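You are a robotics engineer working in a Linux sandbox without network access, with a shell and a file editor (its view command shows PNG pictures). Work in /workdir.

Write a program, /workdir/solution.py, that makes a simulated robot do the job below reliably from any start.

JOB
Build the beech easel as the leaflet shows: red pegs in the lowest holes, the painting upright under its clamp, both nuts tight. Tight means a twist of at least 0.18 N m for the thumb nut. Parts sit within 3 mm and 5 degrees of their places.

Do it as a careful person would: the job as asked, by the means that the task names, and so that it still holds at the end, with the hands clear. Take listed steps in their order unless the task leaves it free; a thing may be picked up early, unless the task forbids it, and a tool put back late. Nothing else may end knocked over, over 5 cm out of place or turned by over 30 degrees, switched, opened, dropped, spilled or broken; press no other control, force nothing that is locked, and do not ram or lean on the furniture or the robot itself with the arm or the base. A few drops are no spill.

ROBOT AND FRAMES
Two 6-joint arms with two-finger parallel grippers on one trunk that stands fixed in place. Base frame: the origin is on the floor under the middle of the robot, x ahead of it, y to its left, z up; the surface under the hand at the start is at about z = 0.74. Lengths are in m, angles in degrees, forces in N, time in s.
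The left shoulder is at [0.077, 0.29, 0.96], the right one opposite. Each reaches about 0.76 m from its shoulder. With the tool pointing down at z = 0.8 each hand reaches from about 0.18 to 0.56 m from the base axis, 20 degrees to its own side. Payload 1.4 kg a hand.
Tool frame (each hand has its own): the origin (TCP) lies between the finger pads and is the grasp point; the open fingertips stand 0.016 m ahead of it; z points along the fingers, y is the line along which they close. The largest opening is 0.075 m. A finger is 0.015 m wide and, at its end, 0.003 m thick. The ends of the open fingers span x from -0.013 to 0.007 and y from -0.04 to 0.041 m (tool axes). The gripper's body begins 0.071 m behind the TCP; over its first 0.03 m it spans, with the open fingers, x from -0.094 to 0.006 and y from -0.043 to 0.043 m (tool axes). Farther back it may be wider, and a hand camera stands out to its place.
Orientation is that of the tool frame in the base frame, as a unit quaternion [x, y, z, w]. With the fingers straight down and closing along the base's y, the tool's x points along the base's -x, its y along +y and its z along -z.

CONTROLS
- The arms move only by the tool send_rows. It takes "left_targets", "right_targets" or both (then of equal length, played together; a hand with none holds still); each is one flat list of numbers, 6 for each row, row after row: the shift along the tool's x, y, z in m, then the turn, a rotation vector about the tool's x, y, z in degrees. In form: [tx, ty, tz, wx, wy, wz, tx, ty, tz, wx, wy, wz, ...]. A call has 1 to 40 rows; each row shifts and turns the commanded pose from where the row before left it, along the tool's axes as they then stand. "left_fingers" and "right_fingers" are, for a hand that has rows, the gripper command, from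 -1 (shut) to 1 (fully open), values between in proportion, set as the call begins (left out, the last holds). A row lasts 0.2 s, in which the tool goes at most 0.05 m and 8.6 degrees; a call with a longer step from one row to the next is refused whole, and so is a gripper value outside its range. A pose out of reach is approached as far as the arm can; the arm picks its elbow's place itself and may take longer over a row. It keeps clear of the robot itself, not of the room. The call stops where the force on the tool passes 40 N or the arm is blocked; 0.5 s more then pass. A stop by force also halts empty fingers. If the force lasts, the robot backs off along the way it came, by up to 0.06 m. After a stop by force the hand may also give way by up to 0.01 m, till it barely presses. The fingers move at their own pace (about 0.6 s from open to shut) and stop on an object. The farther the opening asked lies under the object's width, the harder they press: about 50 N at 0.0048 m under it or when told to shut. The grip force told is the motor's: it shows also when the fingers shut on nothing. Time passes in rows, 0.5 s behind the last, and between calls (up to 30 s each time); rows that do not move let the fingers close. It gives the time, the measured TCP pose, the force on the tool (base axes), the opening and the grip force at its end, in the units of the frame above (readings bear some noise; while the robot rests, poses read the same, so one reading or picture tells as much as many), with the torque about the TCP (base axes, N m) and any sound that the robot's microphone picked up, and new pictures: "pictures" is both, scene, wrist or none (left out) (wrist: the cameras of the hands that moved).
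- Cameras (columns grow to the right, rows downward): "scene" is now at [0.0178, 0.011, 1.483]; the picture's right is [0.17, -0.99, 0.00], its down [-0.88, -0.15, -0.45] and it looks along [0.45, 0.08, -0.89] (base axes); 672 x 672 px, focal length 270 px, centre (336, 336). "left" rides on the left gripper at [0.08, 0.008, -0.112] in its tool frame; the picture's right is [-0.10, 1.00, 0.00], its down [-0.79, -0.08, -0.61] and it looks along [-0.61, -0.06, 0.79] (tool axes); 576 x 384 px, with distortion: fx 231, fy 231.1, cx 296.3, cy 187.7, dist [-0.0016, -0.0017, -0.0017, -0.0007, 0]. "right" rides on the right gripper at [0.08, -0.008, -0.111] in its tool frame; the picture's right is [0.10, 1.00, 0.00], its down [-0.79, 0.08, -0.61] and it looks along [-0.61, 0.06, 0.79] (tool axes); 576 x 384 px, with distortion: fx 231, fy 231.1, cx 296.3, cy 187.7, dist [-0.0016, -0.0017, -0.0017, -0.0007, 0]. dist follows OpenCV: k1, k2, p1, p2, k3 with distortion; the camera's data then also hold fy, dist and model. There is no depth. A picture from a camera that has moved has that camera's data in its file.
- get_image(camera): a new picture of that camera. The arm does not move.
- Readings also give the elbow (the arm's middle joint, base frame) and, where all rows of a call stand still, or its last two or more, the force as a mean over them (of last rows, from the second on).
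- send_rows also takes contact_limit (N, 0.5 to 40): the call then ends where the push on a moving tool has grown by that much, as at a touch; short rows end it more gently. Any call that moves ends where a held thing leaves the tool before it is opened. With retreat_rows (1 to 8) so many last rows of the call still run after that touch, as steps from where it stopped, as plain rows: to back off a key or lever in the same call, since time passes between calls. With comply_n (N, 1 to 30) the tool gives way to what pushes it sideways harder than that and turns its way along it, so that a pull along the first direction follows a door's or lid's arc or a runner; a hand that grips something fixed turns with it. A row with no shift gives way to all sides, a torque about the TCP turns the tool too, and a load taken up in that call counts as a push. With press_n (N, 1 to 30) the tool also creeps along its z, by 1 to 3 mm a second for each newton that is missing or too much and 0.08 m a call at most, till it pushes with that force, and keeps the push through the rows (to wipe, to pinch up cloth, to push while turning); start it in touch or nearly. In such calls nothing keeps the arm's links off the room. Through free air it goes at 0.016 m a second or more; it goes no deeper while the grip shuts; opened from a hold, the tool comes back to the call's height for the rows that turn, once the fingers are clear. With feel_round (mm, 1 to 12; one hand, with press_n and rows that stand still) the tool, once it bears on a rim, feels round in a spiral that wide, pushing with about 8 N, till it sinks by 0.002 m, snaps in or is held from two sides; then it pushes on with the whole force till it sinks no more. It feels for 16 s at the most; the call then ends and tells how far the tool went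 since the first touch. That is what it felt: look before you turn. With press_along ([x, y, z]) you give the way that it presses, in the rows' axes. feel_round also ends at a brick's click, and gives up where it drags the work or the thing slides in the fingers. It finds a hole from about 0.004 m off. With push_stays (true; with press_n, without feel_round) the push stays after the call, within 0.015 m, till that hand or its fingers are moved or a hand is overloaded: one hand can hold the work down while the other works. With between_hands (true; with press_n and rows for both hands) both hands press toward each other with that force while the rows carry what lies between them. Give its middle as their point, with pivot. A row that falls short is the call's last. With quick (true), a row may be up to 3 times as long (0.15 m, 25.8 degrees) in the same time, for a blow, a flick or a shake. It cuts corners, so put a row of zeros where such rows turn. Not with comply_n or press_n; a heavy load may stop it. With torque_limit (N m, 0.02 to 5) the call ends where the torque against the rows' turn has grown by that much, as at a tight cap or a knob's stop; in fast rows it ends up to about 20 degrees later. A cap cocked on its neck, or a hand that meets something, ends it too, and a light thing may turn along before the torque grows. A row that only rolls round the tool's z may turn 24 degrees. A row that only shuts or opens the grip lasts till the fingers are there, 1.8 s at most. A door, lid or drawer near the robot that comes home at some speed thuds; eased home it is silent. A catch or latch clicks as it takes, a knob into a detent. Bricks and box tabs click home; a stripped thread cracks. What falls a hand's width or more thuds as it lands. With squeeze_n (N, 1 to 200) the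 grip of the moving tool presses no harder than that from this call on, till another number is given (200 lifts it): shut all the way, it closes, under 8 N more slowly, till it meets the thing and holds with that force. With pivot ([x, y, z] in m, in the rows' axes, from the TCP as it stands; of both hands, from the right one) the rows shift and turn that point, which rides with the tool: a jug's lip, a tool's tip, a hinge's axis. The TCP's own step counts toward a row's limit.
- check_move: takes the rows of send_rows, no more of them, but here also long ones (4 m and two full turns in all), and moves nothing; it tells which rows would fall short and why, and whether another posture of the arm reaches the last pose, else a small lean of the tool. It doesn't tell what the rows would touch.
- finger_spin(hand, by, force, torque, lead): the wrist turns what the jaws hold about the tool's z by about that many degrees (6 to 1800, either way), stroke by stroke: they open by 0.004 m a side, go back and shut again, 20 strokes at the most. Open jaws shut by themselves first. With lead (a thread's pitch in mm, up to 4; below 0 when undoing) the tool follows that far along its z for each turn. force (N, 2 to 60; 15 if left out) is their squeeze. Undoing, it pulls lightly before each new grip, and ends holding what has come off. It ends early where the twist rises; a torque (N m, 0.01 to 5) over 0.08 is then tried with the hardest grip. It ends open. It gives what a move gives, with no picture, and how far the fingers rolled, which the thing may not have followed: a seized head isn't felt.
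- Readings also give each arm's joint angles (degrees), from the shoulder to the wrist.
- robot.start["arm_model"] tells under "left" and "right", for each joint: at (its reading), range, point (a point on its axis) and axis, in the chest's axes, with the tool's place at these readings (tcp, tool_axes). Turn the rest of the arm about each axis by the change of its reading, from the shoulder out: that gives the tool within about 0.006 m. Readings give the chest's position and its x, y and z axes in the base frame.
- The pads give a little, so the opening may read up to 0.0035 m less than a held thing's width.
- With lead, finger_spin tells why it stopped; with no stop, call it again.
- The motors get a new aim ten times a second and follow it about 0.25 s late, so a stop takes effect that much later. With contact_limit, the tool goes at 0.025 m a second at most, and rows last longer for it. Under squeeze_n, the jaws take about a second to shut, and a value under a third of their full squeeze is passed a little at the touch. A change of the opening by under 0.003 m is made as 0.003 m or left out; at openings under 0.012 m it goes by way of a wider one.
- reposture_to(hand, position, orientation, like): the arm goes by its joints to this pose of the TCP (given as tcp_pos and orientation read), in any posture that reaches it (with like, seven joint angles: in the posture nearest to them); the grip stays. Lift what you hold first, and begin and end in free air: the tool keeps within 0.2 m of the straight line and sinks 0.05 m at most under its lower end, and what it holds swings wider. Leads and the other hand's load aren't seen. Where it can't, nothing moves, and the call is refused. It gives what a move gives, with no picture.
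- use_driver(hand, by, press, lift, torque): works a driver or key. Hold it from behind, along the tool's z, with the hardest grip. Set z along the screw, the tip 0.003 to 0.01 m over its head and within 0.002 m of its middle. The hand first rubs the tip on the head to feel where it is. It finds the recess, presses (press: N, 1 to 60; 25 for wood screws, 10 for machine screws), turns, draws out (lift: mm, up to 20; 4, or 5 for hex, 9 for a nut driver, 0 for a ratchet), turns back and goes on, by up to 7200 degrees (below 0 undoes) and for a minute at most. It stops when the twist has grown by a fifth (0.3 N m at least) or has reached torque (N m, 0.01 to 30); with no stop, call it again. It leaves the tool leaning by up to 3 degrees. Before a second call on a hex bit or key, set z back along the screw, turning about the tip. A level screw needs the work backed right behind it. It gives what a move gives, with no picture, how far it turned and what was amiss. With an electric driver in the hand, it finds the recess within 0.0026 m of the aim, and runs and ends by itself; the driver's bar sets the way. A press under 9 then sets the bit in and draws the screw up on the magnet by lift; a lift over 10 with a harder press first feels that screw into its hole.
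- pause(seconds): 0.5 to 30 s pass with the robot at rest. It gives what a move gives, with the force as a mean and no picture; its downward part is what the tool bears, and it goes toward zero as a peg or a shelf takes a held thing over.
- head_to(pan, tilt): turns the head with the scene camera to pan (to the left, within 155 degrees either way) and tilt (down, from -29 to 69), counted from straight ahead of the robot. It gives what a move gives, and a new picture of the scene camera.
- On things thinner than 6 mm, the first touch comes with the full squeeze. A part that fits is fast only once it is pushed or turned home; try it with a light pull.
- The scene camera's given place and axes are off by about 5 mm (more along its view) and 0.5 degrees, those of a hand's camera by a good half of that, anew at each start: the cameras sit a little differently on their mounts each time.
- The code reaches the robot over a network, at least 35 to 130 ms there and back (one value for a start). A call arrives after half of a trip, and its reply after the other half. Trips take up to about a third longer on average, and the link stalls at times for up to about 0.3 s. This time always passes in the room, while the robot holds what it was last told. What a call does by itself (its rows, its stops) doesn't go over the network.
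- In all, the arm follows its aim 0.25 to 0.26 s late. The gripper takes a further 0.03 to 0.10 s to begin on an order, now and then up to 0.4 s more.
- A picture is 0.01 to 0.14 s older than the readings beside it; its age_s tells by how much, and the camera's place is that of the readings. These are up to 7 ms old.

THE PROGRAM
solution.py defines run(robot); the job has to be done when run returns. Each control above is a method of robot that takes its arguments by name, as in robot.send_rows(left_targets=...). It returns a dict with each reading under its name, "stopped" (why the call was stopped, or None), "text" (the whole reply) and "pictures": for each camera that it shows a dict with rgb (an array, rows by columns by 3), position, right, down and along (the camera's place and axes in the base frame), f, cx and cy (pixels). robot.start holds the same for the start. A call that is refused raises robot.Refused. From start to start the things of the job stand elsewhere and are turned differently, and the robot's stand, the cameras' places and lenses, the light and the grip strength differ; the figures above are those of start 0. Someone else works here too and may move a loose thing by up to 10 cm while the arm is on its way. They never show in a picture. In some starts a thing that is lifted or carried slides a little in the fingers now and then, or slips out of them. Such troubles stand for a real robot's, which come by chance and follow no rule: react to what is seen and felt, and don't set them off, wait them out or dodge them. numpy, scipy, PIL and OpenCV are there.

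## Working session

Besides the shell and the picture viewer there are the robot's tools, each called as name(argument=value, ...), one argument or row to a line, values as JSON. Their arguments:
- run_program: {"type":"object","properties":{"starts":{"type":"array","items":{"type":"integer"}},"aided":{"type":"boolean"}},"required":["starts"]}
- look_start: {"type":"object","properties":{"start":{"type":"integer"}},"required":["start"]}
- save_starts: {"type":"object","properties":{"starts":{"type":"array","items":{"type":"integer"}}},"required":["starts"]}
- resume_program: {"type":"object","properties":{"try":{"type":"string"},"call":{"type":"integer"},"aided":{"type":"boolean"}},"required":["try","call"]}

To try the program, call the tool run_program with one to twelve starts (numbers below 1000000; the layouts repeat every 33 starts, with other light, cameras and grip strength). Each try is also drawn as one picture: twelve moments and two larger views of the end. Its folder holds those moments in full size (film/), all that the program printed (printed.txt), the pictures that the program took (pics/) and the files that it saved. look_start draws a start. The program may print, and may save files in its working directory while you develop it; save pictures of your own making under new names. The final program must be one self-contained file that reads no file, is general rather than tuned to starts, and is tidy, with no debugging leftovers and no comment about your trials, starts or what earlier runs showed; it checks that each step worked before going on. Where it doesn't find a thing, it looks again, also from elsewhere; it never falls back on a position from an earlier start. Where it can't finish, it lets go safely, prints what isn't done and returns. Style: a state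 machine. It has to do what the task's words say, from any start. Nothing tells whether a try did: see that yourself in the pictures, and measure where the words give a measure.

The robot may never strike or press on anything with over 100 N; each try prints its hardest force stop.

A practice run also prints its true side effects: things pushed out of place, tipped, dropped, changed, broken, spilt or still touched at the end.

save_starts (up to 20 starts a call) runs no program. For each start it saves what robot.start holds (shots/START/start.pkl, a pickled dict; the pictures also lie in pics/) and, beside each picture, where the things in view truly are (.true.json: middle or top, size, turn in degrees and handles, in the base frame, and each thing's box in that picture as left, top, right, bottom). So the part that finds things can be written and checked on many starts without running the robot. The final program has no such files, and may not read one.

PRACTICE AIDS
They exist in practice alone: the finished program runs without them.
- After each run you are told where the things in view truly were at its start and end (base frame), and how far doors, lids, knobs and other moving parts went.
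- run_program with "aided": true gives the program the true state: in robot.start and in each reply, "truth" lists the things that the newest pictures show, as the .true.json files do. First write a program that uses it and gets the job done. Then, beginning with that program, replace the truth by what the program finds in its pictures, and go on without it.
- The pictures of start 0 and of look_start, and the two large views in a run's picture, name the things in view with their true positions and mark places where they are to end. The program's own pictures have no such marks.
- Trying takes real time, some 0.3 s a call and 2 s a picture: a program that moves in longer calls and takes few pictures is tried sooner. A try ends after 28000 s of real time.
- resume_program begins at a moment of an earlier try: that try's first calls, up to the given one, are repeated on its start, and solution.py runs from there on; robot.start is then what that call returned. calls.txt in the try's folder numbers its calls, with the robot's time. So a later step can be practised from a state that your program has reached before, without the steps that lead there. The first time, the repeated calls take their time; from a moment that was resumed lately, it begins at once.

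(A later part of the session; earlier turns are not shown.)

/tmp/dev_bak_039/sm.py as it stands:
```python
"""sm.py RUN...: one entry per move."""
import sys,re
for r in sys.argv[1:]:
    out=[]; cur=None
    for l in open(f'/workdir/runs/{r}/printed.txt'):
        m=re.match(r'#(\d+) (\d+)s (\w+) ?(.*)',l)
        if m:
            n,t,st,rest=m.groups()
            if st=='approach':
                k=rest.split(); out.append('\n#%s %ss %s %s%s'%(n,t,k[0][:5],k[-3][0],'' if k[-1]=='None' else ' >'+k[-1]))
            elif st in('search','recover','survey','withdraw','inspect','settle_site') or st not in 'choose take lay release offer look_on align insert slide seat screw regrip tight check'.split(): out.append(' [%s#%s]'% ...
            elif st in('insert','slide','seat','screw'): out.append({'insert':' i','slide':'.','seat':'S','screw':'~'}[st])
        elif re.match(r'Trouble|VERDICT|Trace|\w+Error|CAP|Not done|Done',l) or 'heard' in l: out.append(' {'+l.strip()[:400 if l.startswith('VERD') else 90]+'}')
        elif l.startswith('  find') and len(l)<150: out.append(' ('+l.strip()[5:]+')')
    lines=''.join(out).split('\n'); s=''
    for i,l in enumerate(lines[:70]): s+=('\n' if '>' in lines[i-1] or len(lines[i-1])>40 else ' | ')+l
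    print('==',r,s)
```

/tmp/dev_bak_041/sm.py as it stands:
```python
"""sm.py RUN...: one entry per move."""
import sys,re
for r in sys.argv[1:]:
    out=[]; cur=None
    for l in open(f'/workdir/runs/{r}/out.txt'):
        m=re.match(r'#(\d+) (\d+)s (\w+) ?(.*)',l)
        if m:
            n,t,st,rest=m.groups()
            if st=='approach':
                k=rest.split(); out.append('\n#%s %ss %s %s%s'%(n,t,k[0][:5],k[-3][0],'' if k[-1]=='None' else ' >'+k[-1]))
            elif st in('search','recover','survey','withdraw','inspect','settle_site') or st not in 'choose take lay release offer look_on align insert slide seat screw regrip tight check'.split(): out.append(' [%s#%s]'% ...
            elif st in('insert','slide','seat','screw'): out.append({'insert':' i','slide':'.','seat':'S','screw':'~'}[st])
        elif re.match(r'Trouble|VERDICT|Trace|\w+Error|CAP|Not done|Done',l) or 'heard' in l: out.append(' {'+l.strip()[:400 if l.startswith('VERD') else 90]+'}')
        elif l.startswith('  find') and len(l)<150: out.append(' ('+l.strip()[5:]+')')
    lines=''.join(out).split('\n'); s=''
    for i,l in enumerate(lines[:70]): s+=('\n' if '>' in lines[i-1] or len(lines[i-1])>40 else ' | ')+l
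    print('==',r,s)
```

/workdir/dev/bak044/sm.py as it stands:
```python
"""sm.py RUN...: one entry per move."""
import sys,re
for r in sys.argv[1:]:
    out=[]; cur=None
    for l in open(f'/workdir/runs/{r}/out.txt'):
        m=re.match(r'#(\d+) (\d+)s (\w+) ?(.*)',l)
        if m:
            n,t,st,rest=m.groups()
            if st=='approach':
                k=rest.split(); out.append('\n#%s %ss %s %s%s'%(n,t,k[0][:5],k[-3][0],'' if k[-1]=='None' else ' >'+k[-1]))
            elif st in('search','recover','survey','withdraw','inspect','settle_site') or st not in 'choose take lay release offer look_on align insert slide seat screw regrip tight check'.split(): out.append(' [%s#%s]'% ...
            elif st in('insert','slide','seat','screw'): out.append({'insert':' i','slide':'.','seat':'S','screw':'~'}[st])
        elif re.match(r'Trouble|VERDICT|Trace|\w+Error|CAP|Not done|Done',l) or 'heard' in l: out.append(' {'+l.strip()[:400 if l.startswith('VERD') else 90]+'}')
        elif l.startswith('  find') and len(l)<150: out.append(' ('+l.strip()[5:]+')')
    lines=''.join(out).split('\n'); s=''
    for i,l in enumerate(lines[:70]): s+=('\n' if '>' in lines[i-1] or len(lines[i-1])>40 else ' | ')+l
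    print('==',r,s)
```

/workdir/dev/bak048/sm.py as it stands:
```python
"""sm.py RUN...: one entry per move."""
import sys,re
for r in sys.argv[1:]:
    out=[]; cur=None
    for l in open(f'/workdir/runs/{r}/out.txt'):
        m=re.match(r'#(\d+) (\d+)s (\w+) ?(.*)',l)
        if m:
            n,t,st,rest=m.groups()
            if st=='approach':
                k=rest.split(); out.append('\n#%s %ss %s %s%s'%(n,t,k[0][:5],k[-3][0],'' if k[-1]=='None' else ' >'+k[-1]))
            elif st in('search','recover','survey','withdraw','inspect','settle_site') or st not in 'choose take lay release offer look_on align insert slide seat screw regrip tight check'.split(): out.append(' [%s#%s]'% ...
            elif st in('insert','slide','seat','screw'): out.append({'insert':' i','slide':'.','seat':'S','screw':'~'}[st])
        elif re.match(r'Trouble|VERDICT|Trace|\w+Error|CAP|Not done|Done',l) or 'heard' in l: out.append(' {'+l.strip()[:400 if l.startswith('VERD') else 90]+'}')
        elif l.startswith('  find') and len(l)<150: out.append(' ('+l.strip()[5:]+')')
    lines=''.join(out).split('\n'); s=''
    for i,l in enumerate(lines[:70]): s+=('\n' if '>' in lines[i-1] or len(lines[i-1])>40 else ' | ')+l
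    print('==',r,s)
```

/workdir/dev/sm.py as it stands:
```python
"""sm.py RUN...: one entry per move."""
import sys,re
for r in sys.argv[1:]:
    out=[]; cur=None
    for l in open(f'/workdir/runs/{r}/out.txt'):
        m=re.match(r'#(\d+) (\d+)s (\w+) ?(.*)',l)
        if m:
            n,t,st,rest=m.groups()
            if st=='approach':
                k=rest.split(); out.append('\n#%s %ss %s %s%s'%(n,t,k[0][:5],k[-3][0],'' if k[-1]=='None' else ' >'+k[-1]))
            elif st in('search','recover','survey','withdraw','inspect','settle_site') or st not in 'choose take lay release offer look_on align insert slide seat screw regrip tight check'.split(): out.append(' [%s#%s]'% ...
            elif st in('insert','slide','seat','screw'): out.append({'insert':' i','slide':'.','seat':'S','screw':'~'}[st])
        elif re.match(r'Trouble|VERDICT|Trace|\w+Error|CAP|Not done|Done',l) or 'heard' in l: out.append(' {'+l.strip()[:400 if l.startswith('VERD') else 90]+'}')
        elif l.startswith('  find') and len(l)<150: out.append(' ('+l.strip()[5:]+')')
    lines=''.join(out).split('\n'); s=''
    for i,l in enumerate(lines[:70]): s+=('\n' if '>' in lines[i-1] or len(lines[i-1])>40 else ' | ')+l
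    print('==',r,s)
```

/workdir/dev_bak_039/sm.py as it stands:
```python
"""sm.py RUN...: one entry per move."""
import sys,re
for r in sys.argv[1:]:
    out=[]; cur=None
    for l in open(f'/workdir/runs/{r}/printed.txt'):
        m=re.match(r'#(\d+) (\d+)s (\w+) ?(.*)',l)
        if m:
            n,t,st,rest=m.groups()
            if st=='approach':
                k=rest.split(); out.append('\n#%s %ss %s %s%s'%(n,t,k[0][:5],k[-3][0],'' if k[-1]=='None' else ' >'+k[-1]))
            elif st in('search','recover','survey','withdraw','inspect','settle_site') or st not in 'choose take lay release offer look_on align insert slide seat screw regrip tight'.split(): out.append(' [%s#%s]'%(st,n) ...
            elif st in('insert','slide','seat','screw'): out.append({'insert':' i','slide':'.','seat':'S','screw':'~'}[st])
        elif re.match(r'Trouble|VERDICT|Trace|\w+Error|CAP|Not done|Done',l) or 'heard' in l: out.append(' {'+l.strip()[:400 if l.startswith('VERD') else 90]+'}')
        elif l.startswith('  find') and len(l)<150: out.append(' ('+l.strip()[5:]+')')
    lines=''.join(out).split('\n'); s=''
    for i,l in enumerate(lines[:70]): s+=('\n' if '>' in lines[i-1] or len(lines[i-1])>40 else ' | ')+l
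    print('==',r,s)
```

run_program(
  starts=[58,59,60,61,62,63,64,65,67,68,69,72],
  aided=true,
)

```text
start 58: the program ran to its end; ended at 3198 s after 1236 calls; force stops 0; side effects: none; picture: runs/050_start58/film.png
truly, at the start (base frame, m): easel sill middle [0.612, -0.255, 0.754], turned -1.0 degrees; easel foot middle [0.582, -0.107, 0.754], turned 114.0 degrees; easel foot middle [0.53, 0.002, 0.754], turned 96.0 degrees; dipper rail middle [0.435, -0.144, 0.754], turned -100.0 degrees; dipper cup middle [0.346, -0.171, 0.757], turned -44.0 degrees; easel upright middle [0.539, 0.07, 0.752], turned -90.0 degrees; ledge peg middle [0.374, 0.017, 0.748], turned -73.0 degrees; easel upright middle [0.527, 0.115, 0.752], turned -92.0 degrees; ledge peg middle [0.357, 0.101, 0.748], turned -64.0 degrees; easel ledge middle [0.468, -0.337, 0.751], turned 5.0 degrees; small canvas painting middle [0.608, 0.29, 0.79], turned 2.0 degrees; canvas clamp middle [0.449, -0.495, 0.751], turned -109.0 degrees; head rail middle [0.371, 0.224, 0.746], turned 79.0 degrees; thumb nut middle [0.347, -0.329, 0.749], turned 179.0 degrees; thumb nut middle [0.334, -0.095, 0.749], turned 173.0 degrees
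truly, at the end (base frame, m): easel sill middle [0.466, -0.163, 0.754], turned -41.0 degrees; easel foot middle [0.389, -0.166, 0.754], turned -42.0 degrees; easel foot middle [0.473, -0.239, 0.754], turned -42.0 degrees; dipper rail middle [0.375, -0.265, 0.757], turned -41.0 degrees; dipper cup middle [0.37, -0.272, 0.772], turned 50.0 degrees; easel upright middle [0.4, -0.153, 0.868], turned -42.0 degrees; easel upright middle [0.484, -0.227, 0.868], turned -44.0 degrees; ledge peg middle [0.393, -0.162, 0.789], turned -45.0 degrees; easel ledge middle [0.435, -0.197, 0.809], turned -41.0 degrees; small canvas painting middle [0.429, -0.206, 0.863], turned -41.0 degrees; canvas clamp middle [0.435, -0.197, 0.918], turned -41.0 degrees; head rail middle [0.443, -0.19, 0.974], turned -41.0 degrees; thumb nut middle [0.4, -0.154, 0.989], turned 140.0 degrees; thumb nut middle [0.484, -0.227, 0.989], turned -124.0 degrees
Trouble: the right arm stopped: stopped in row 15 (right hand): the held thing left the tool; the commanded pose is now the measured one.
Done: the easel is built.
WALL 5305 cpu 570 {'call': 2832, 'pic': 1493}
VERDICT foot 0,1,0 | foot -1,1,0 | dipp -2,1,0 t2 | cup -1,0,0 t2 | upri 0,1,-1 | upri 0,0,-1 | peg 0,-2,-1 | ledg -1,0,0 | pain 0,1,-1 | clam -1,0,0 | head 0,1,0 | nut 0,0,-1 | nut 0,0,-1

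start 59: the program ran to its end; ended at 2951 s after 1115 calls; force stops 0; side effects: none; picture: runs/050_start59/film.png
truly, at the start (base frame, m): easel sill middle [0.626, 0.122, 0.754], turned -174.0 degrees; easel foot middle [0.533, 0.181, 0.754], turned -90.0 degrees; easel foot middle [0.414, -0.265, 0.754], turned -161.0 degrees; dipper rail middle [0.36, 0.061, 0.754], turned -94.0 degrees; dipper cup middle [0.496, -0.276, 0.757], turned -64.0 degrees; easel upright middle [0.53, 0.232, 0.752], turned -86.0 degrees; ledge peg middle [0.352, 0.179, 0.748], turned -102.0 degrees; easel upright middle [0.557, 0.318, 0.752], turned -73.0 degrees; ledge peg middle [0.362, 0.23, 0.748], turned -74.0 degrees; easel ledge middle [0.706, -0.301, 0.751], turned 176.0 degrees; small canvas painting middle [0.656, 0.445, 0.79], turned 6.0 degrees; canvas clamp middle [0.647, -0.03, 0.751], turned 71.0 degrees; head rail middle [0.388, 0.44, 0.746], turned 20.0 degrees; thumb nut middle [0.564, -0.119, 0.749], turned -87.0 degrees; thumb nut middle [0.534, 0.041, 0.749], turned -106.0 degrees
truly, at the end (base frame, m): easel sill middle [0.462, -0.161, 0.754], turned 141.0 degrees; easel foot middle [0.472, -0.237, 0.754], turned -39.0 degrees; easel foot middle [0.385, -0.167, 0.754], turned -39.0 degrees; dipper rail middle [0.376, -0.267, 0.757], turned -39.0 degrees; dipper cup middle [0.37, -0.274, 0.772], turned -166.0 degrees; easel upright middle [0.396, -0.154, 0.868], turned -39.0 degrees; easel upright middle [0.483, -0.224, 0.868], turned -40.0 degrees; ledge peg middle [0.39, -0.161, 0.79], turned -43.0 degrees; easel ledge middle [0.433, -0.197, 0.809], turned -39.0 degrees; small canvas painting middle [0.425, -0.208, 0.863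], turned -39.0 degrees; canvas clamp middle [0.433, -0.197, 0.918], turned -39.0 degrees; head rail middle [0.44, -0.189, 0.974], turned -39.0 degrees; thumb nut middle [0.396, -0.154, 0.989], turned -16.0 degrees; thumb nut middle [0.482, -0.224, 0.989], turned -114.0 degrees
Trouble: the right arm stopped: out of reach.
Done: the easel is built.
WALL 4703 cpu 483 {'call': 2490, 'pic': 1363}
VERDICT foot 0,1,0 | foot 0,0,0 | dipp 0,1,0 t3 | cup 0,0,0 t3 | upri 0,0,-1 | upri 0,1,-1 | peg 0,0,0 | ledg 0,0,0 t2 | pain 1,-2,-1 | clam 0,0,0 t3 | head 1,1,0 | nut 0,0,-1 | nut -1,0,-1

start 60: the program ran to its end; ended at 1506 s after 257 calls; force stops 0; side effects: none; picture: runs/050_start60/film.png
truly, at the start (base frame, m): easel sill middle [0.589, -0.053, 0.754], turned -6.0 degrees; easel foot middle [0.591, -0.14, 0.754], turned -104.0 degrees; easel foot middle [0.54, 0.147, 0.754], turned 90.0 degrees; dipper rail middle [0.378, 0.006, 0.754], turned 20.0 degrees; dipper cup middle [0.371, -0.403, 0.757], turned -95.0 degrees; easel upright middle [0.541, 0.192, 0.752], turned -87.0 degrees; ledge peg middle [0.453, 0.101, 0.748], turned -66.0 degrees; easel upright middle [0.586, 0.265, 0.752], turned -80.0 degrees; ledge peg middle [0.329, 0.241, 0.748], turned -118.0 degrees; easel ledge middle [0.613, 0.033, 0.751], turned -171.0 degrees; small canvas painting middle [0.564, 0.364, 0.79], turned -35.0 degrees; canvas clamp middle [0.392, -0.257, 0.751], turned 168.0 degrees; head rail middle [0.403, 0.382, 0.746], turned -133.0 degrees; thumb nut middle [0.368, -0.159, 0.749], turned 61.0 degrees; thumb nut middle [0.349, -0.101, 0.749], turned 164.0 degrees
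truly, at the end (base frame, m): easel sill middle [0.589, -0.053, 0.754], turned -6.0 degrees; easel foot middle [0.591, -0.14, 0.754], turned -104.0 degrees; easel foot middle [0.54, 0.147, 0.754], turned 90.0 degrees; dipper rail middle [0.378, 0.006, 0.754], turned 20.0 degrees; dipper cup middle [0.371, -0.403, 0.757], turned -95.0 degrees; easel upright middle [0.541, 0.192, 0.752], turned -87.0 degrees; ledge peg middle [0.453, 0.101, 0.748], turned -66.0 degrees; easel upright middle [0.586, 0.265, 0.752], turned -80.0 degrees; ledge peg middle [0.329, 0.241, 0.748], turned -118.0 degrees; easel ledge middle [0.613, 0.033, 0.751], turned -171.0 degrees; small canvas painting middle [0.564, 0.364, 0.79], turned -35.0 degrees; canvas clamp middle [0.392, -0.257, 0.751], turned 168.0 degrees; head rail middle [0.403, 0.382, 0.746], turned -133.0 degrees; thumb nut middle [0.368, -0.159, 0.749], turned 61.0 degrees; thumb nut middle [0.349, -0.101, 0.749], turned 164.0 degrees
Trouble: the ledge is not to be seen.
Trouble: the ledge is not to be seen.
Trouble: the ledge is not to be seen.
Trouble: the ledge is not to be seen.
Trouble: the ledge is not to be seen.
Trouble: the ledge is not to be seen.
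Trouble: the ledge is not to be seen.
WALL 1374 cpu 170 {'call': 520, 'pic': 514}

start 61: the program ran to its end; ended at 3284 s after 1270 calls; force stops 0; side effects: none; picture: runs/050_start61/film.png
truly, at the start (base frame, m): easel sill middle [0.468, -0.006, 0.754], turned 166.0 degrees; easel foot middle [0.638, -0.058, 0.754], turned -156.0 degrees; easel foot middle [0.478, -0.285, 0.754], turned -89.0 degrees; dipper rail middle [0.324, -0.217, 0.754], turned 85.0 degrees; dipper cup middle [0.609, -0.3, 0.757], turned -114.0 degrees; easel upright middle [0.526, 0.068, 0.752], turned -90.0 degrees; ledge peg middle [0.405, -0.079, 0.748], turned -120.0 degrees; easel upright middle [0.59, 0.175, 0.752], turned -103.0 degrees; ledge peg middle [0.322, 0.043, 0.748], turned -99.0 degrees; easel ledge middle [0.483, -0.39, 0.751], turned 171.0 degrees; small canvas painting middle [0.589, 0.279, 0.79], turned -3.0 degrees; canvas clamp middle [0.475, -0.177, 0.751], turned 28.0 degrees; head rail middle [0.406, 0.276, 0.746], turned -114.0 degrees; thumb nut middle [0.628, -0.533, 0.749], turned 105.0 degrees; thumb nut middle [0.486, -0.078, 0.749], turned -56.0 degrees
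truly, at the end (base frame, m): easel sill middle [0.459, -0.169, 0.754], turned 137.0 degrees; easel foot middle [0.463, -0.246, 0.754], turned -43.0 degrees; easel foot middle [0.382, -0.169, 0.754], turned -43.0 degrees; dipper rail middle [0.365, -0.269, 0.757], turned -43.0 degrees; dipper cup middle [0.359, -0.275, 0.772], turned -67.0 degrees; easel upright middle [0.394, -0.157, 0.868], turned -44.0 degrees; easel upright middle [0.475, -0.233, 0.868], turned -45.0 degrees; ledge peg middle [0.387, -0.164, 0.79], turned -46.0 degrees; easel ledge middle [0.428, -0.202, 0.809], turned -44.0 degrees; small canvas painting middle [0.42, -0.211, 0.863], turned -44.0 degrees; canvas clamp middle [0.428, -0.202, 0.918], turned -43.0 degrees; head rail middle [0.435, -0.195, 0.974], turned -43.0 degrees; thumb nut middle [0.475, -0.233, 0.989], turned 112.0 degrees; thumb nut middle [0.394, -0.157, 0.989], turned 105.0 degrees
Trouble: the right arm stopped: stopped in row 11 (right hand): the held thing left the tool; the commanded pose is now the measured one.
Done: the easel is built.
WALL 5307 cpu 562 {'call': 2846, 'pic': 1507}
VERDICT foot -1,0,0 | foot 0,1,0 | dipp -1,0,0 t3 | cup -1,0,0 t3 | upri 0,1,-1 | upri -1,0,-1 | peg 0,0,0 | ledg 0,1,0 | pain 0,1,-1 | clam 0,1,0 t2 | head 0,1,0 | nut -1,0,-1 | nut 0,1,-1

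start 62: the program ran to its end; ended at 3396 s after 1306 calls; force stops 0; side effects: none; picture: runs/050_start62/film.png
truly, at the start (base frame, m): easel sill middle [0.595, -0.133, 0.754], turned 80.0 degrees; easel foot middle [0.515, 0.009, 0.754], turned 85.0 degrees; easel foot middle [0.449, -0.278, 0.754], turned -110.0 degrees; dipper rail middle [0.343, -0.114, 0.754], turned -79.0 degrees; dipper cup middle [0.497, -0.432, 0.757], turned -125.0 degrees; easel upright middle [0.535, 0.081, 0.752], turned -98.0 degrees; ledge peg middle [0.281, 0.049, 0.748], turned -78.0 degrees; easel upright middle [0.485, 0.134, 0.752], turned -91.0 degrees; ledge peg middle [0.361, 0.073, 0.748], turned -113.0 degrees; easel ledge middle [0.593, -0.405, 0.751], turned -78.0 degrees; small canvas painting middle [0.578, 0.219, 0.79], turned -25.0 degrees; canvas clamp middle [0.466, -0.139, 0.751], turned -111.0 degrees; head rail middle [0.441, 0.288, 0.746], turned -104.0 degrees; thumb nut middle [0.314, -0.277, 0.749], turned 154.0 degrees; thumb nut middle [0.256, -0.324, 0.749], turned -47.0 degrees
truly, at the end (base frame, m): easel sill middle [0.489, -0.151, 0.754], turned -45.0 degrees; easel foot middle [0.491, -0.227, 0.754], turned -46.0 degrees; easel foot middle [0.411, -0.148, 0.754], turned -46.0 degrees; dipper rail middle [0.391, -0.246, 0.758], turned -45.0 degrees; dipper cup middle [0.385, -0.252, 0.772], turned 10.0 degrees; easel upright middle [0.503, -0.215, 0.868], turned -46.0 degrees; easel upright middle [0.424, -0.136, 0.868], turned -46.0 degrees; ledge peg middle [0.416, -0.144, 0.789], turned -46.0 degrees; easel ledge middle [0.456, -0.183, 0.809], turned -45.0 degrees; small canvas painting middle [0.448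, -0.191, 0.863], turned -45.0 degrees; canvas clamp middle [0.456, -0.183, 0.918], turned -45.0 degrees; head rail middle [0.463, -0.175, 0.974], turned 135.0 degrees; thumb nut middle [0.503, -0.215, 0.989], turned -113.0 degrees; thumb nut middle [0.423, -0.136, 0.989], turned 91.0 degrees
Trouble: the right arm stopped: out of reach.
Done: the easel is built.
WALL 5647 cpu 603 {'call': 3093, 'pic': 1536}
VERDICT foot -1,1,0 | foot -1,0,0 | dipp -2,1,1 | cup -2,1,0 | upri -1,1,-1 | upri -1,1,-1 | peg -1,-1,-1 | ledg -1,0,0 | pain -1,1,-1 | clam -1,0,0 t3 | head -1,1,0 | nut -1,1,-1 | nut -1,0,-1

start 63: the program ran to its end; ended at 3174 s after 1248 calls; force stops 0; side effects: none; picture: runs/050_start63/film.png
truly, at the start (base frame, m): easel sill middle [0.598, -0.11, 0.754], turned 42.0 degrees; easel foot middle [0.515, 0.006, 0.754], turned -92.0 degrees; easel foot middle [0.279, -0.392, 0.754], turned -159.0 degrees; dipper rail middle [0.36, -0.159, 0.754], turned -80.0 degrees; dipper cup middle [0.607, -0.236, 0.757], turned 13.0 degrees; easel upright middle [0.496, 0.071, 0.752], turned -89.0 degrees; ledge peg middle [0.377, 0.124, 0.748], turned -121.0 degrees; easel upright middle [0.56, 0.127, 0.752], turned -89.0 degrees; ledge peg middle [0.412, -0.04, 0.748], turned -68.0 degrees; easel ledge middle [0.46, -0.193, 0.751], turned 87.0 degrees; small canvas painting middle [0.613, 0.245, 0.79], turned -2.0 degrees; canvas clamp middle [0.52, -0.487, 0.751], turned 9.0 degrees; head rail middle [0.484, 0.189, 0.746], turned -3.0 degrees; thumb nut middle [0.575, -0.317, 0.749], turned 158.0 degrees; thumb nut middle [0.359, -0.419, 0.749], turned -41.0 degrees
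truly, at the end (base frame, m): easel sill middle [0.478, -0.147, 0.754], turned -34.0 degrees; easel foot middle [0.494, -0.222, 0.754], turned -35.0 degrees; easel foot middle [0.401, -0.159, 0.754], turned -35.0 degrees; dipper rail middle [0.4, -0.26, 0.758], turned -34.0 degrees; dipper cup middle [0.396, -0.267, 0.773], turned 10.0 degrees; easel upright middle [0.411, -0.146, 0.868], turned -35.0 degrees; ledge peg middle [0.405, -0.154, 0.789], turned -38.0 degrees; easel ledge middle [0.452, -0.185, 0.809], turned -34.0 degrees; small canvas painting middle [0.446, -0.194, 0.863], turned -34.0 degrees; canvas clamp middle [0.452, -0.185, 0.918], turned -34.0 degrees; head rail middle [0.458, -0.176, 0.974], turned 147.0 degrees; thumb nut middle [0.504, -0.208, 0.989], turned -139.0 degrees; thumb nut middle [0.411, -0.146, 0.989], turned 84.0 degrees
Trouble: the left arm stopped: stopped in row 5 (left hand): the held thing left the tool; the commanded pose is now the measured one.
Done: the easel is built.
WALL 5503 cpu 592 {'call': 2996, 'pic': 1507}
VERDICT foot -1,0,0 | foot -1,0,0 | dipp -1,0,1 | cup -1,0,1 | upri 0,0,-1 | peg -1,-1,-1 | upri 0,0,-1 | peg -2,-1,-1 | ledg 0,0,0 | pain 0,1,-1 | clam 0,0,0 | head 0,1,0 | nut 0,0,-1 | nut 0,0,-1

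start 64: the program ran to its end; ended at 3028 s after 1168 calls; force stops 0; side effects: none; picture: runs/050_start64/film.png
truly, at the start (base frame, m): easel sill middle [0.526, -0.112, 0.754], turned -96.0 degrees; easel foot middle [0.519, 0.045, 0.754], turned -103.0 degrees; easel foot middle [0.455, -0.148, 0.754], turned -178.0 degrees; dipper rail middle [0.333, -0.04, 0.754], turned -106.0 degrees; dipper cup middle [0.357, -0.173, 0.757], turned -39.0 degrees; easel upright middle [0.502, 0.132, 0.752], turned -85.0 degrees; ledge peg middle [0.301, 0.093, 0.748], turned -86.0 degrees; easel upright middle [0.47, 0.191, 0.752], turned -92.0 degrees; ledge peg middle [0.314, 0.142, 0.748], turned -70.0 degrees; easel ledge middle [0.521, -0.289, 0.751], turned 0.0 degrees; small canvas painting middle [0.551, 0.321, 0.79], turned 10.0 degrees; canvas clamp middle [0.556, -0.415, 0.751], turned -106.0 degrees; head rail middle [0.519, 0.254, 0.746], turned -7.0 degrees; thumb nut middle [0.355, -0.472, 0.749], turned 63.0 degrees; thumb nut middle [0.351, -0.241, 0.749], turned 59.0 degrees
truly, at the end (base frame, m): easel sill middle [0.472, -0.163, 0.754], turned 134.0 degrees; easel foot middle [0.473, -0.239, 0.754], turned -46.0 degrees; easel foot middle [0.395, -0.159, 0.754], turned -46.0 degrees; dipper rail middle [0.374, -0.258, 0.757], turned -46.0 degrees; dipper cup middle [0.368, -0.263, 0.772], turned 32.0 degrees; easel upright middle [0.408, -0.148, 0.868], turned -47.0 degrees; easel upright middle [0.486, -0.227, 0.868], turned -48.0 degrees; ledge peg middle [0.401, -0.154, 0.79], turned -49.0 degrees; easel ledge middle [0.44, -0.194, 0.809], turned -46.0 degrees; small canvas painting middle [0.43, -0.201,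 0.863], turned -46.0 degrees; canvas clamp middle [0.439, -0.194, 0.918], turned -46.0 degrees; head rail middle [0.447, -0.187, 0.974], turned -45.0 degrees; thumb nut middle [0.408, -0.148, 0.989], turned -127.0 degrees; thumb nut middle [0.486, -0.228, 0.989], turned -180.0 degrees
Done: the easel is built.
WALL 5161 cpu 544 {'call': 2776, 'pic': 1436}
VERDICT foot -1,1,0 | foot 0,1,0 | dipp 0,1,0 t3 | cup 0,1,0 t3 | upri 1,1,-1 | upri 0,2,-1 | peg 0,0,0 | ledg 0,2,0 | pain -2,2,-1 | clam -1,1,0 | head 0,2,0 | nut 1,1,-1 | nut 0,1,-1

start 65: the program ran to its end; ended at 2958 s after 1140 calls; force stops 0; side effects: none; picture: runs/050_start65/film.png
truly, at the start (base frame, m): easel sill middle [0.535, -0.07, 0.754], turned -90.0 degrees; easel foot middle [0.611, -0.009, 0.754], turned -172.0 degrees; easel foot middle [0.45, -0.158, 0.754], turned -30.0 degrees; dipper rail middle [0.39, 0.001, 0.754], turned 24.0 degrees; dipper cup middle [0.325, -0.402, 0.757], turned -177.0 degrees; easel upright middle [0.531, 0.128, 0.752], turned -81.0 degrees; ledge peg middle [0.292, 0.093, 0.748], turned -100.0 degrees; easel upright middle [0.429, 0.205, 0.752], turned -89.0 degrees; ledge peg middle [0.277, 0.15, 0.748], turned -61.0 degrees; easel ledge middle [0.287, -0.207, 0.751], turned -90.0 degrees; small canvas painting middle [0.655, 0.332, 0.79], turned -62.0 degrees; canvas clamp middle [0.429, -0.446, 0.751], turned -57.0 degrees; head rail middle [0.426, 0.334, 0.746], turned -173.0 degrees; thumb nut middle [0.525, -0.384, 0.749], turned -103.0 degrees; thumb nut middle [0.432, -0.279, 0.749], turned 139.0 degrees
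truly, at the end (base frame, m): easel sill middle [0.463, -0.161, 0.754], turned -37.0 degrees; easel foot middle [0.476, -0.236, 0.754], turned -37.0 degrees; easel foot middle [0.386, -0.17, 0.754], turned -37.0 degrees; dipper rail middle [0.381, -0.271, 0.757], turned -37.0 degrees; dipper cup middle [0.377, -0.278, 0.772], turned -31.0 degrees; easel upright middle [0.397, -0.157, 0.868], turned -37.0 degrees; easel upright middle [0.486, -0.223, 0.868], turned -39.0 degrees; easel ledge middle [0.435, -0.198, 0.809], turned -36.0 degrees; small canvas painting middle [0.43, -0.208, 0.863], turned -37.0 degrees; canvas clamp middle [0.435, -0.198, 0.918], turned -37.0 degrees; head rail middle [0.442, -0.189, 0.974], turned 144.0 degrees; thumb nut middle [0.397, -0.157, 0.989], turned 79.0 degrees; thumb nut middle [0.486, -0.223, 0.989], turned 16.0 degrees
Done: the easel is built.
WALL 4901 cpu 470 {'call': 2647, 'pic': 1404}
VERDICT foot 0,1,0 | foot 0,0,0 | dipp 1,0,0 t3 | cup 2,0,0 t3 | upri 1,0,-1 | upri 0,1,-1 | ledg 0,0,0 | pain 2,1,-1 | clam 0,0,0 | head 0,1,0 | nut 1,0,-1 | nut 0,1,-1

start 67: the program ran to its end; ended at 4017 s after 1513 calls; force stops 0; side effects: ea dipper is still touched; picture: runs/050_start67/film.png
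truly, at the start (base frame, m): easel sill middle [0.465, 0.065, 0.754], turned 43.0 degrees; easel foot middle [0.406, 0.19, 0.754], turned -100.0 degrees; easel foot middle [0.389, -0.092, 0.754], turned -63.0 degrees; dipper rail middle [0.191, 0.054, 0.754], turned -76.0 degrees; dipper cup middle [0.293, -0.179, 0.757], turned 167.0 degrees; easel upright middle [0.411, 0.25, 0.752], turned -90.0 degrees; ledge peg middle [0.278, 0.145, 0.748], turned -90.0 degrees; easel upright middle [0.396, 0.285, 0.752], turned -90.0 degrees; ledge peg middle [0.212, 0.226, 0.748], turned -68.0 degrees; easel ledge middle [0.452, -0.194, 0.751], turned -176.0 degrees; small canvas painting middle [0.476, 0.45, 0.79], turned -14.0 degrees; canvas clamp middle [0.436, -0.335, 0.751], turned 136.0 degrees; head rail middle [0.455, 0.391, 0.746], turned 4.0 degrees; thumb nut middle [0.259, -0.381, 0.749], turned 100.0 degrees; thumb nut middle [0.303, 0.087, 0.749], turned 176.0 degrees; leaflet middle [0.691, -0.045, 0.873], turned -82.0 degrees
truly, at the end (base frame, m): easel sill middle [0.47, -0.147, 0.754], turned -33.0 degrees; easel foot middle [0.487, -0.222, 0.754], turned -34.0 degrees; easel foot middle [0.393, -0.161, 0.754], turned -34.0 degrees; dipper rail middle [0.394, -0.261, 0.758], turned -33.0 degrees; dipper cup middle [0.39, -0.265, 0.812], turned -48.0 degrees; easel upright middle [0.403, -0.147, 0.868], turned -34.0 degrees; ledge peg middle [0.397, -0.157, 0.789], turned -37.0 degrees; easel ledge middle [0.444, -0.185, 0.809], turned -33.0 degrees; small canvas painting middle [0.438, -0.196, 0.863], turned -33.0 degrees; canvas clamp middle [0.444, -0.186, 0.918], turned -33.0 degrees; head rail middle [0.45, -0.177, 0.974], turned 148.0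 degrees; thumb nut middle [0.403, -0.147, 0.989], turned -112.0 degrees; thumb nut middle [0.497, -0.208, 0.989], turned -109.0 degrees; leaflet middle [0.691, -0.045, 0.873], turned -82.0 degrees; brush tin middle [0.734, -0.509, 0.838], turned -90.0 degrees
Trouble: the dipper rail does not go in.
CAP
WALL 6611 cpu 815 {'call': 3487, 'pic': 1861}
VERDICT foot -1,0,0 | foot -1,0,0 | dipp -2,1,1 | cup -3,3,40 | upri 0,0,-1 | peg 0,-3,-1 | ledg -1,0,0 | pain 0,0,-1 | clam -1,-1,0 | head 0,0,0 | nut 0,0,-1 | nut 0,0,-1

start 68: the program ran to its end; ended at 3507 s after 1342 calls; force stops 0; side effects: none; picture: runs/050_start68/film.png
truly, at the start (base frame, m): easel sill middle [0.667, -0.086, 0.754], turned 103.0 degrees; easel foot middle [0.543, 0.064, 0.754], turned -77.0 degrees; easel foot middle [0.528, -0.103, 0.754], turned -16.0 degrees; dipper rail middle [0.415, -0.105, 0.754], turned -83.0 degrees; dipper cup middle [0.473, -0.386, 0.757], turned -108.0 degrees; easel upright middle [0.602, 0.128, 0.752], turned -87.0 degrees; ledge peg middle [0.407, 0.046, 0.748], turned -115.0 degrees; easel upright middle [0.536, 0.182, 0.752], turned -91.0 degrees; ledge peg middle [0.394, 0.095, 0.748], turned -66.0 degrees; easel ledge middle [0.481, -0.257, 0.751], turned -169.0 degrees; small canvas painting middle [0.653, 0.321, 0.79], turned -17.0 degrees; canvas clamp middle [0.59, -0.369, 0.751], turned 175.0 degrees; head rail middle [0.597, 0.244, 0.746], turned -174.0 degrees; thumb nut middle [0.398, -0.365, 0.749], turned 171.0 degrees; thumb nut middle [0.566, -0.456, 0.749], turned -68.0 degrees
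truly, at the end (base frame, m): easel sill middle [0.506, -0.229, 0.754], turned 138.0 degrees; easel foot middle [0.512, -0.305, 0.754], turned -42.0 degrees; easel foot middle [0.429, -0.23, 0.754], turned -42.0 degrees; dipper rail middle [0.414, -0.33, 0.757], turned -42.0 degrees; dipper cup middle [0.409, -0.337, 0.772], turned 32.0 degrees; easel upright middle [0.523, -0.292, 0.868], turned -42.0 degrees; ledge peg middle [0.516, -0.3, 0.79], turned -39.0 degrees; easel upright middle [0.441, -0.218, 0.868], turned -42.0 degrees; ledge peg middle [0.434, -0.224, 0.79], turned -45.0 degrees; easel ledge middle [0.475, -0.263, 0.809], turned -42.0 degrees; small canvas painting middle [0.464, -0.274, 0.863], turned -42.0 degrees; canvas clamp middle [0.475, -0.263, 0.922], turned -42.0 degrees; head rail middle [0.481, -0.256, 0.974], turned -42.0 degrees; thumb nut middle [0.441, -0.218, 0.989], turned -69.0 degrees; thumb nut middle [0.523, -0.292, 0.989], turned 1.0 degrees
Done: the easel is built.
WALL 5989 cpu 598 {'call': 3450, 'pic': 1578}
VERDICT foot -1,1,0 | foot -1,1,0 | dipp -1,1,0 t3 | cup 0,0,0 t3 | upri -1,1,-1 | peg -1,-1,0 | upri 0,1,-1 | peg -1,1,0 | ledg 0,0,0 t2 | pain -1,-3,-1 t2 | clam 0,0,4 t3 | head -1,0,0 | nut 0,1,-1 | nut -1,1,-1

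start 69: the program ran to its end; ended at 3236 s after 1255 calls; force stops 0; side effects: none; picture: runs/050_start69/film.png
truly, at the start (base frame, m): easel sill middle [0.44, -0.037, 0.754], turned -166.0 degrees; easel foot middle [0.417, 0.198, 0.754], turned 78.0 degrees; easel foot middle [0.559, -0.313, 0.754], turned 145.0 degrees; dipper rail middle [0.359, 0.067, 0.754], turned 180.0 degrees; dipper cup middle [0.324, -0.288, 0.757], turned -111.0 degrees; easel upright middle [0.47, 0.133, 0.752], turned -91.0 degrees; ledge peg middle [0.25, 0.169, 0.748], turned -83.0 degrees; easel upright middle [0.528, 0.314, 0.752], turned -74.0 degrees; ledge peg middle [0.238, 0.206, 0.748], turned -86.0 degrees; easel ledge middle [0.434, -0.171, 0.751], turned 0.0 degrees; small canvas painting middle [0.44, 0.409, 0.79], turned -25.0 degrees; canvas clamp middle [0.431, -0.337, 0.751], turned -93.0 degrees; head rail middle [0.591, 0.497, 0.746], turned 162.0 degrees; thumb nut middle [0.261, -0.113, 0.749], turned -136.0 degrees; thumb nut middle [0.281, -0.232, 0.749], turned -82.0 degrees
truly, at the end (base frame, m): easel sill middle [0.452, -0.173, 0.754], turned 139.0 degrees; easel foot middle [0.46, -0.25, 0.754], turned -40.0 degrees; easel foot middle [0.375, -0.177, 0.754], turned -40.0 degrees; dipper rail middle [0.363, -0.277, 0.757], turned -41.0 degrees; dipper cup middle [0.358, -0.283, 0.772], turned 32.0 degrees; easel upright middle [0.386, -0.163, 0.868], turned -41.0 degrees; easel upright middle [0.471, -0.237, 0.868], turned -41.0 degrees; easel ledge middle [0.422, -0.208, 0.809], turned -41.0 degrees; small canvas painting middle [0.408, -0.217, 0.863], turned -41.0 degrees; canvas clamp middle [0.422, -0.208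, 0.922], turned -41.0 degrees; head rail middle [0.429, -0.2, 0.974], turned -41.0 degrees; thumb nut middle [0.471, -0.237, 0.989], turned -158.0 degrees; thumb nut middle [0.386, -0.163, 0.989], turned 32.0 degrees
Done: the easel is built.
WALL 5585 cpu 555 {'call': 3127, 'pic': 1499}
VERDICT foot 1,0,0 | foot 1,0,0 | dipp 1,1,0 t2 | cup 1,1,0 t2 | upri 0,1,-1 | upri 0,0,-1 | ledg 0,0,0 t3 | pain -4,-4,-1 t3 | clam 0,0,4 t3 | head 0,1,0 | nut 0,0,-1 | nut 0,1,-1

start 72: the program ran to its end; ended at 3236 s after 1307 calls; force stops 0; side effects: none; picture: runs/050_start72/film.png
truly, at the start (base frame, m): easel sill middle [0.592, -0.063, 0.754], turned 122.0 degrees; easel foot middle [0.457, 0.07, 0.754], turned -85.0 degrees; easel foot middle [0.585, -0.228, 0.754], turned -97.0 degrees; dipper rail middle [0.413, -0.062, 0.754], turned 134.0 degrees; dipper cup middle [0.389, -0.178, 0.757], turned -97.0 degrees; easel upright middle [0.485, 0.13, 0.752], turned -92.0 degrees; ledge peg middle [0.296, 0.049, 0.748], turned -104.0 degrees; easel upright middle [0.614, 0.209, 0.752], turned -86.0 degrees; ledge peg middle [0.282, 0.135, 0.748], turned -90.0 degrees; easel ledge middle [0.475, -0.326, 0.751], turned -6.0 degrees; small canvas painting middle [0.513, 0.343, 0.79], turned 3.0 degrees; canvas clamp middle [0.553, -0.443, 0.751], turned 154.0 degrees; head rail middle [0.352, 0.243, 0.746], turned -71.0 degrees; thumb nut middle [0.326, -0.221, 0.749], turned -153.0 degrees; thumb nut middle [0.286, -0.093, 0.749], turned -1.0 degrees
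truly, at the end (base frame, m): easel sill middle [0.456, -0.171, 0.754], turned 136.0 degrees; easel foot middle [0.459, -0.248, 0.754], turned -44.0 degrees; easel foot middle [0.379, -0.17, 0.754], turned -44.0 degrees; dipper rail middle [0.361, -0.269, 0.757], turned -44.0 degrees; dipper cup middle [0.354, -0.276, 0.772], turned -165.0 degrees; easel upright middle [0.391, -0.158, 0.868], turned -45.0 degrees; ledge peg middle [0.464, -0.243, 0.79], turned -42.0 degrees; easel upright middle [0.471, -0.236, 0.868], turned -45.0 degrees; ledge peg middle [0.384, -0.164, 0.79], turned -48.0 degrees; easel ledge middle [0.424, -0.204, 0.809], turned -45.0 degrees; small canvas painting middle [0.415, -0.212, 0.863], turned -45.0 degrees; canvas clamp middle [0.424, -0.204, 0.918], turned -44.0 degrees; head rail middle [0.431, -0.196, 0.974], turned 136.0 degrees; thumb nut middle [0.391, -0.158, 0.989], turned -23.0 degrees; thumb nut middle [0.471, -0.236, 0.989], turned 83.0 degrees
Done: the easel is built.
WALL 5353 cpu 520 {'call': 2912, 'pic': 1501}
VERDICT foot 0,0,0 | foot 0,1,0 | dipp 0,1,0 t3 | cup 0,-1,0 t3 | upri 0,0,-1 | peg 0,-1,0 | upri 0,0,-1 | peg -1,0,0 | ledg 0,0,0 t2 | pain -1,0,-1 t2 | clam 0,0,0 t3 | head -1,1,0 | nut 0,0,-1 | nut 0,0,-1
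```

```bash
cd /workdir; python3 dev/sm.py 050_start68 050_start69 | cut -c1-170; grep -n "pain\|clam" runs/050_start69/out.txt | grep "^[0-9]*:#" | head -80 | cut -c1-100
```

```text
== 050_start68 
 [survey#0] (scene upri:LOST) [search#5] (left upri:LOST) (right upri:LOST) (left upri:0.90@[0.6  0.13] up[ 0 -1  0]) [settle_site#12]
#12 67s foot r (right foot:0.90@[ 0.58 -0.07] up[0 0 1])
#14 105s dippe r | #27 144s ledge r | #42 186s clamp r | #58 232s nut r | #72 264s cup r | #86 298s foot r | #100 350s uprig l | #113 392s sill l | #128 444s sill r >0
#140 471s foot r >0 i i i.S
#199 595s foot r >1 i i i.S
#257 724s dippe r >0 i [withdraw#282] i i i.S [drag#330]
#338 884s uprig l | #354 936s uprig r >0 i [withdraw#380] i [withdraw#396] i.S
#422 1108s uprig l | #438 1159s uprig r >1 i [withdraw#468] i [withdraw#483] i.S
#508 1329s peg r >0 i.S
#548 1448s peg r >1 i.S
#590 1597s ledge r >0 i i........S
#653 1742s paint l | #669 1789s paint r >0 i.S
#703 1899s clamp r >0 i i...S [tend#740] [poke#746]
#753 2050s head l | #769 2100s head r >0 i [withdraw#788] i.S [tend#802] [poke#808] [tend#815] [poke#817]
#823 2252s nut r >0 i~~~~~~~~~~~~~~~~~~~~~ [tend#1034] [poke#1039] [tend#1046] [brace#1048] [poke#1054] [tend#1062] [poke#1066]
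#1075 2841s nut r >1 i~~~~~~~~~~~~~~~~~~~~~ [tend#1283] [poke#1289] [tend#1296] [poke#1298]
#1306 3365s cup r >0 i.S [finish#1337] [report#1341] {Done: the easel is built.} {VERDICT foot -1,1,0 | foot -1,1,0 | dipp -1,1,0 t3 | cup 0,0,0 t3 | upri -1,1,-1 | peg -
== 050_start69 
 [survey#0] (scene foot:0.95@[0.42 0.2 ] up[0 0 1] upri:0.96@[0.54 0.32] up[ 0 -1  0] peg:0.96@[0.25 0.21] up[0 0 1] nut:0.98@[ 0.27 -0.11] up[0 0 1]) [settle_site#5]
#5 14s ledge r | #17 80s clamp r | #30 110s nut r | #43 138s cup r | #57 178s sill r >0
#72 214s foot r | #88 256s foot r >0 i i i.S
#145 382s foot l | #160 436s foot r >1 i i.S
#201 530s dippe r | #217 570s dippe r >0 i [withdraw#245] i [withdraw#260] i i i.S [drag#308]
#314 761s uprig l (left upri:LOST) [search#317] (scene upri:0.97@[0.4  0.09] up[ 0 -1  0])
#319 782s uprig l | #330 823s uprig r >0 i [withdraw#357] i [withdraw#375] i.S
#402 1004s uprig l | #417 1048s uprig r >1 i.S
#450 1152s peg l | #463 1188s peg r >1 i.S
#495 1288s peg l | #507 1318s peg l >0 i.S
#543 1433s ledge r >0 i i.........S
#601 1575s paint l | #613 1614s paint r >0 i.S
#646 1710s clamp r >0 i i...S [tend#688] [poke#695]
#703 1874s head l | #719 1920s head r >0 i.S [tend#745] [poke#752] [tend#758] [poke#760]
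#766 2072s nut r >0 i~~~~~~~~~~~~~~~~~~~ [tend#959] [poke#964] [tend#972] [poke#974]
#983 2584s nut r >1 i~~~~~~~~~~~~~~~~~~~~~ [tend#1200] [poke#1205] [tend#1212] [poke#1214]
#1222 3140s cup r >0 i.S [finish#1250] [report#1254] {Done: the easel is built.} {VERDICT foot 1,0,0 | foot 1,0,0 | dipp 1,1,0 t2 | cup 1,1,0 t2 | upri 0,1,-1 | upri 0,0,
18:#17 80s approach clamp right seat None
21:#21 89s take clamp right seat None
24:#25 97s lay clamp right seat None
26:#27 106s release clamp right seat None
579:#601 1575s approach painting left seat None
582:#604 1587s take painting left seat None
585:#607 1594s lay painting left seat None
587:#609 1604s release painting left seat None
590:#613 1614s approach painting right seat 0
593:#617 1628s take painting right seat 0
596:#624 1643s offer painting right seat 0
598:#627 1662s look_on painting right seat 0
600:#628 1672s align painting right seat 0
603:#631 1678s insert painting right seat 0
612:#639 1689s slide painting right seat 0
613:#639 1689s seat painting right seat 0
617:#641 1693s release painting right seat 0
619:#644 1699s check painting right seat 0
622:#646 1710s approach clamp right seat 0
625:#650 1721s take clamp right seat 0
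628:#655 1731s offer clamp right seat 0
630:#657 1743s look_on clamp right seat 0
632:#659 1756s align clamp right seat 0
635:#662 1760s insert clamp right seat 0
641:#666 1767s align clamp right seat 0
644:#669 1771s insert clamp right seat 0
650:#674 1780s slide clamp right seat 0
655:#678 1787s slide clamp right seat 0
660:#680 1791s slide clamp right seat 0
661:#680 1791s seat clamp right seat 0
668:#684 1799s release clamp right seat 0
670:#687 1806s check clamp right seat 0
673:#688 1806s tend clamp right seat 0
675:#695 1839s poke painting right seat 0
```

```bash
cd /workdir; head -40 runs/050_start60/out.txt | cut -c1-260; ls runs/050_start60 runs/050_start60/pics | head -30
```

```text
#0 0s survey 
  look#5  
  find scene sill:0.95 foot:0.94 foot:LOST dipp:0.97 upri:0.96 upri:LOST peg:0.97 peg:LOST ledg:LOST pain:0.87 clam:0.97 head:0.99 nut:0.98 nut:LOST cup:0.86
  find scene foot:0.97@[ 0.6  -0.14] up[0 0 1] upri:0.94@[0.56 0.19] up[ 0 -1  0] peg:0.97@[0.47 0.1 ] up[0 0 1] ledg:LOST nut:0.98@[ 0.36 -0.1 ] up[0 0 1]
  find scene ledg:LOST
#5 12s search 
  look#6  
  find left ledg:LOST
  look#8 sill:0.00 
  find right ledg:LOST
  look#10  
  find left ledg:LOST
  look#12  
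  find right ledg:LOST
  look#14  
  find left ledg:LOST
  look#16 pain:0.33 
  find right ledg:LOST
  look#18  
  find left ledg:LOST
  look#20 sill:0.02 
  find right ledg:LOST
  look#22  
  find left ledg:LOST
  look#24  
  find right ledg:LOST
  look#26  
  find left ledg:LOST
  look#28  
  find right ledg:LOST
  look#30 foot:0.28 
  find left ledg:LOST
  look#32  
  find right ledg:LOST
  look#34  
  find left ledg:LOST
  look#36  
  find right ledg:LOST
  look#38  
  find left ledg:LOST
runs/050_start60:
calls.txt
film
film.png
log.stream
out.txt
pics
printed.txt
solution.py

runs/050_start60/pics:
000_left.json
000_left.png
000_right.json
000_right.png
000_scene.json
000_scene.png
006_scene.json
006_scene.png
007_left.json
007_left.png
011_right.json
011_right.png
015_left.json
015_left.png
019_right.json
019_right.png
023_left.json
023_left.png
027_right.json
```

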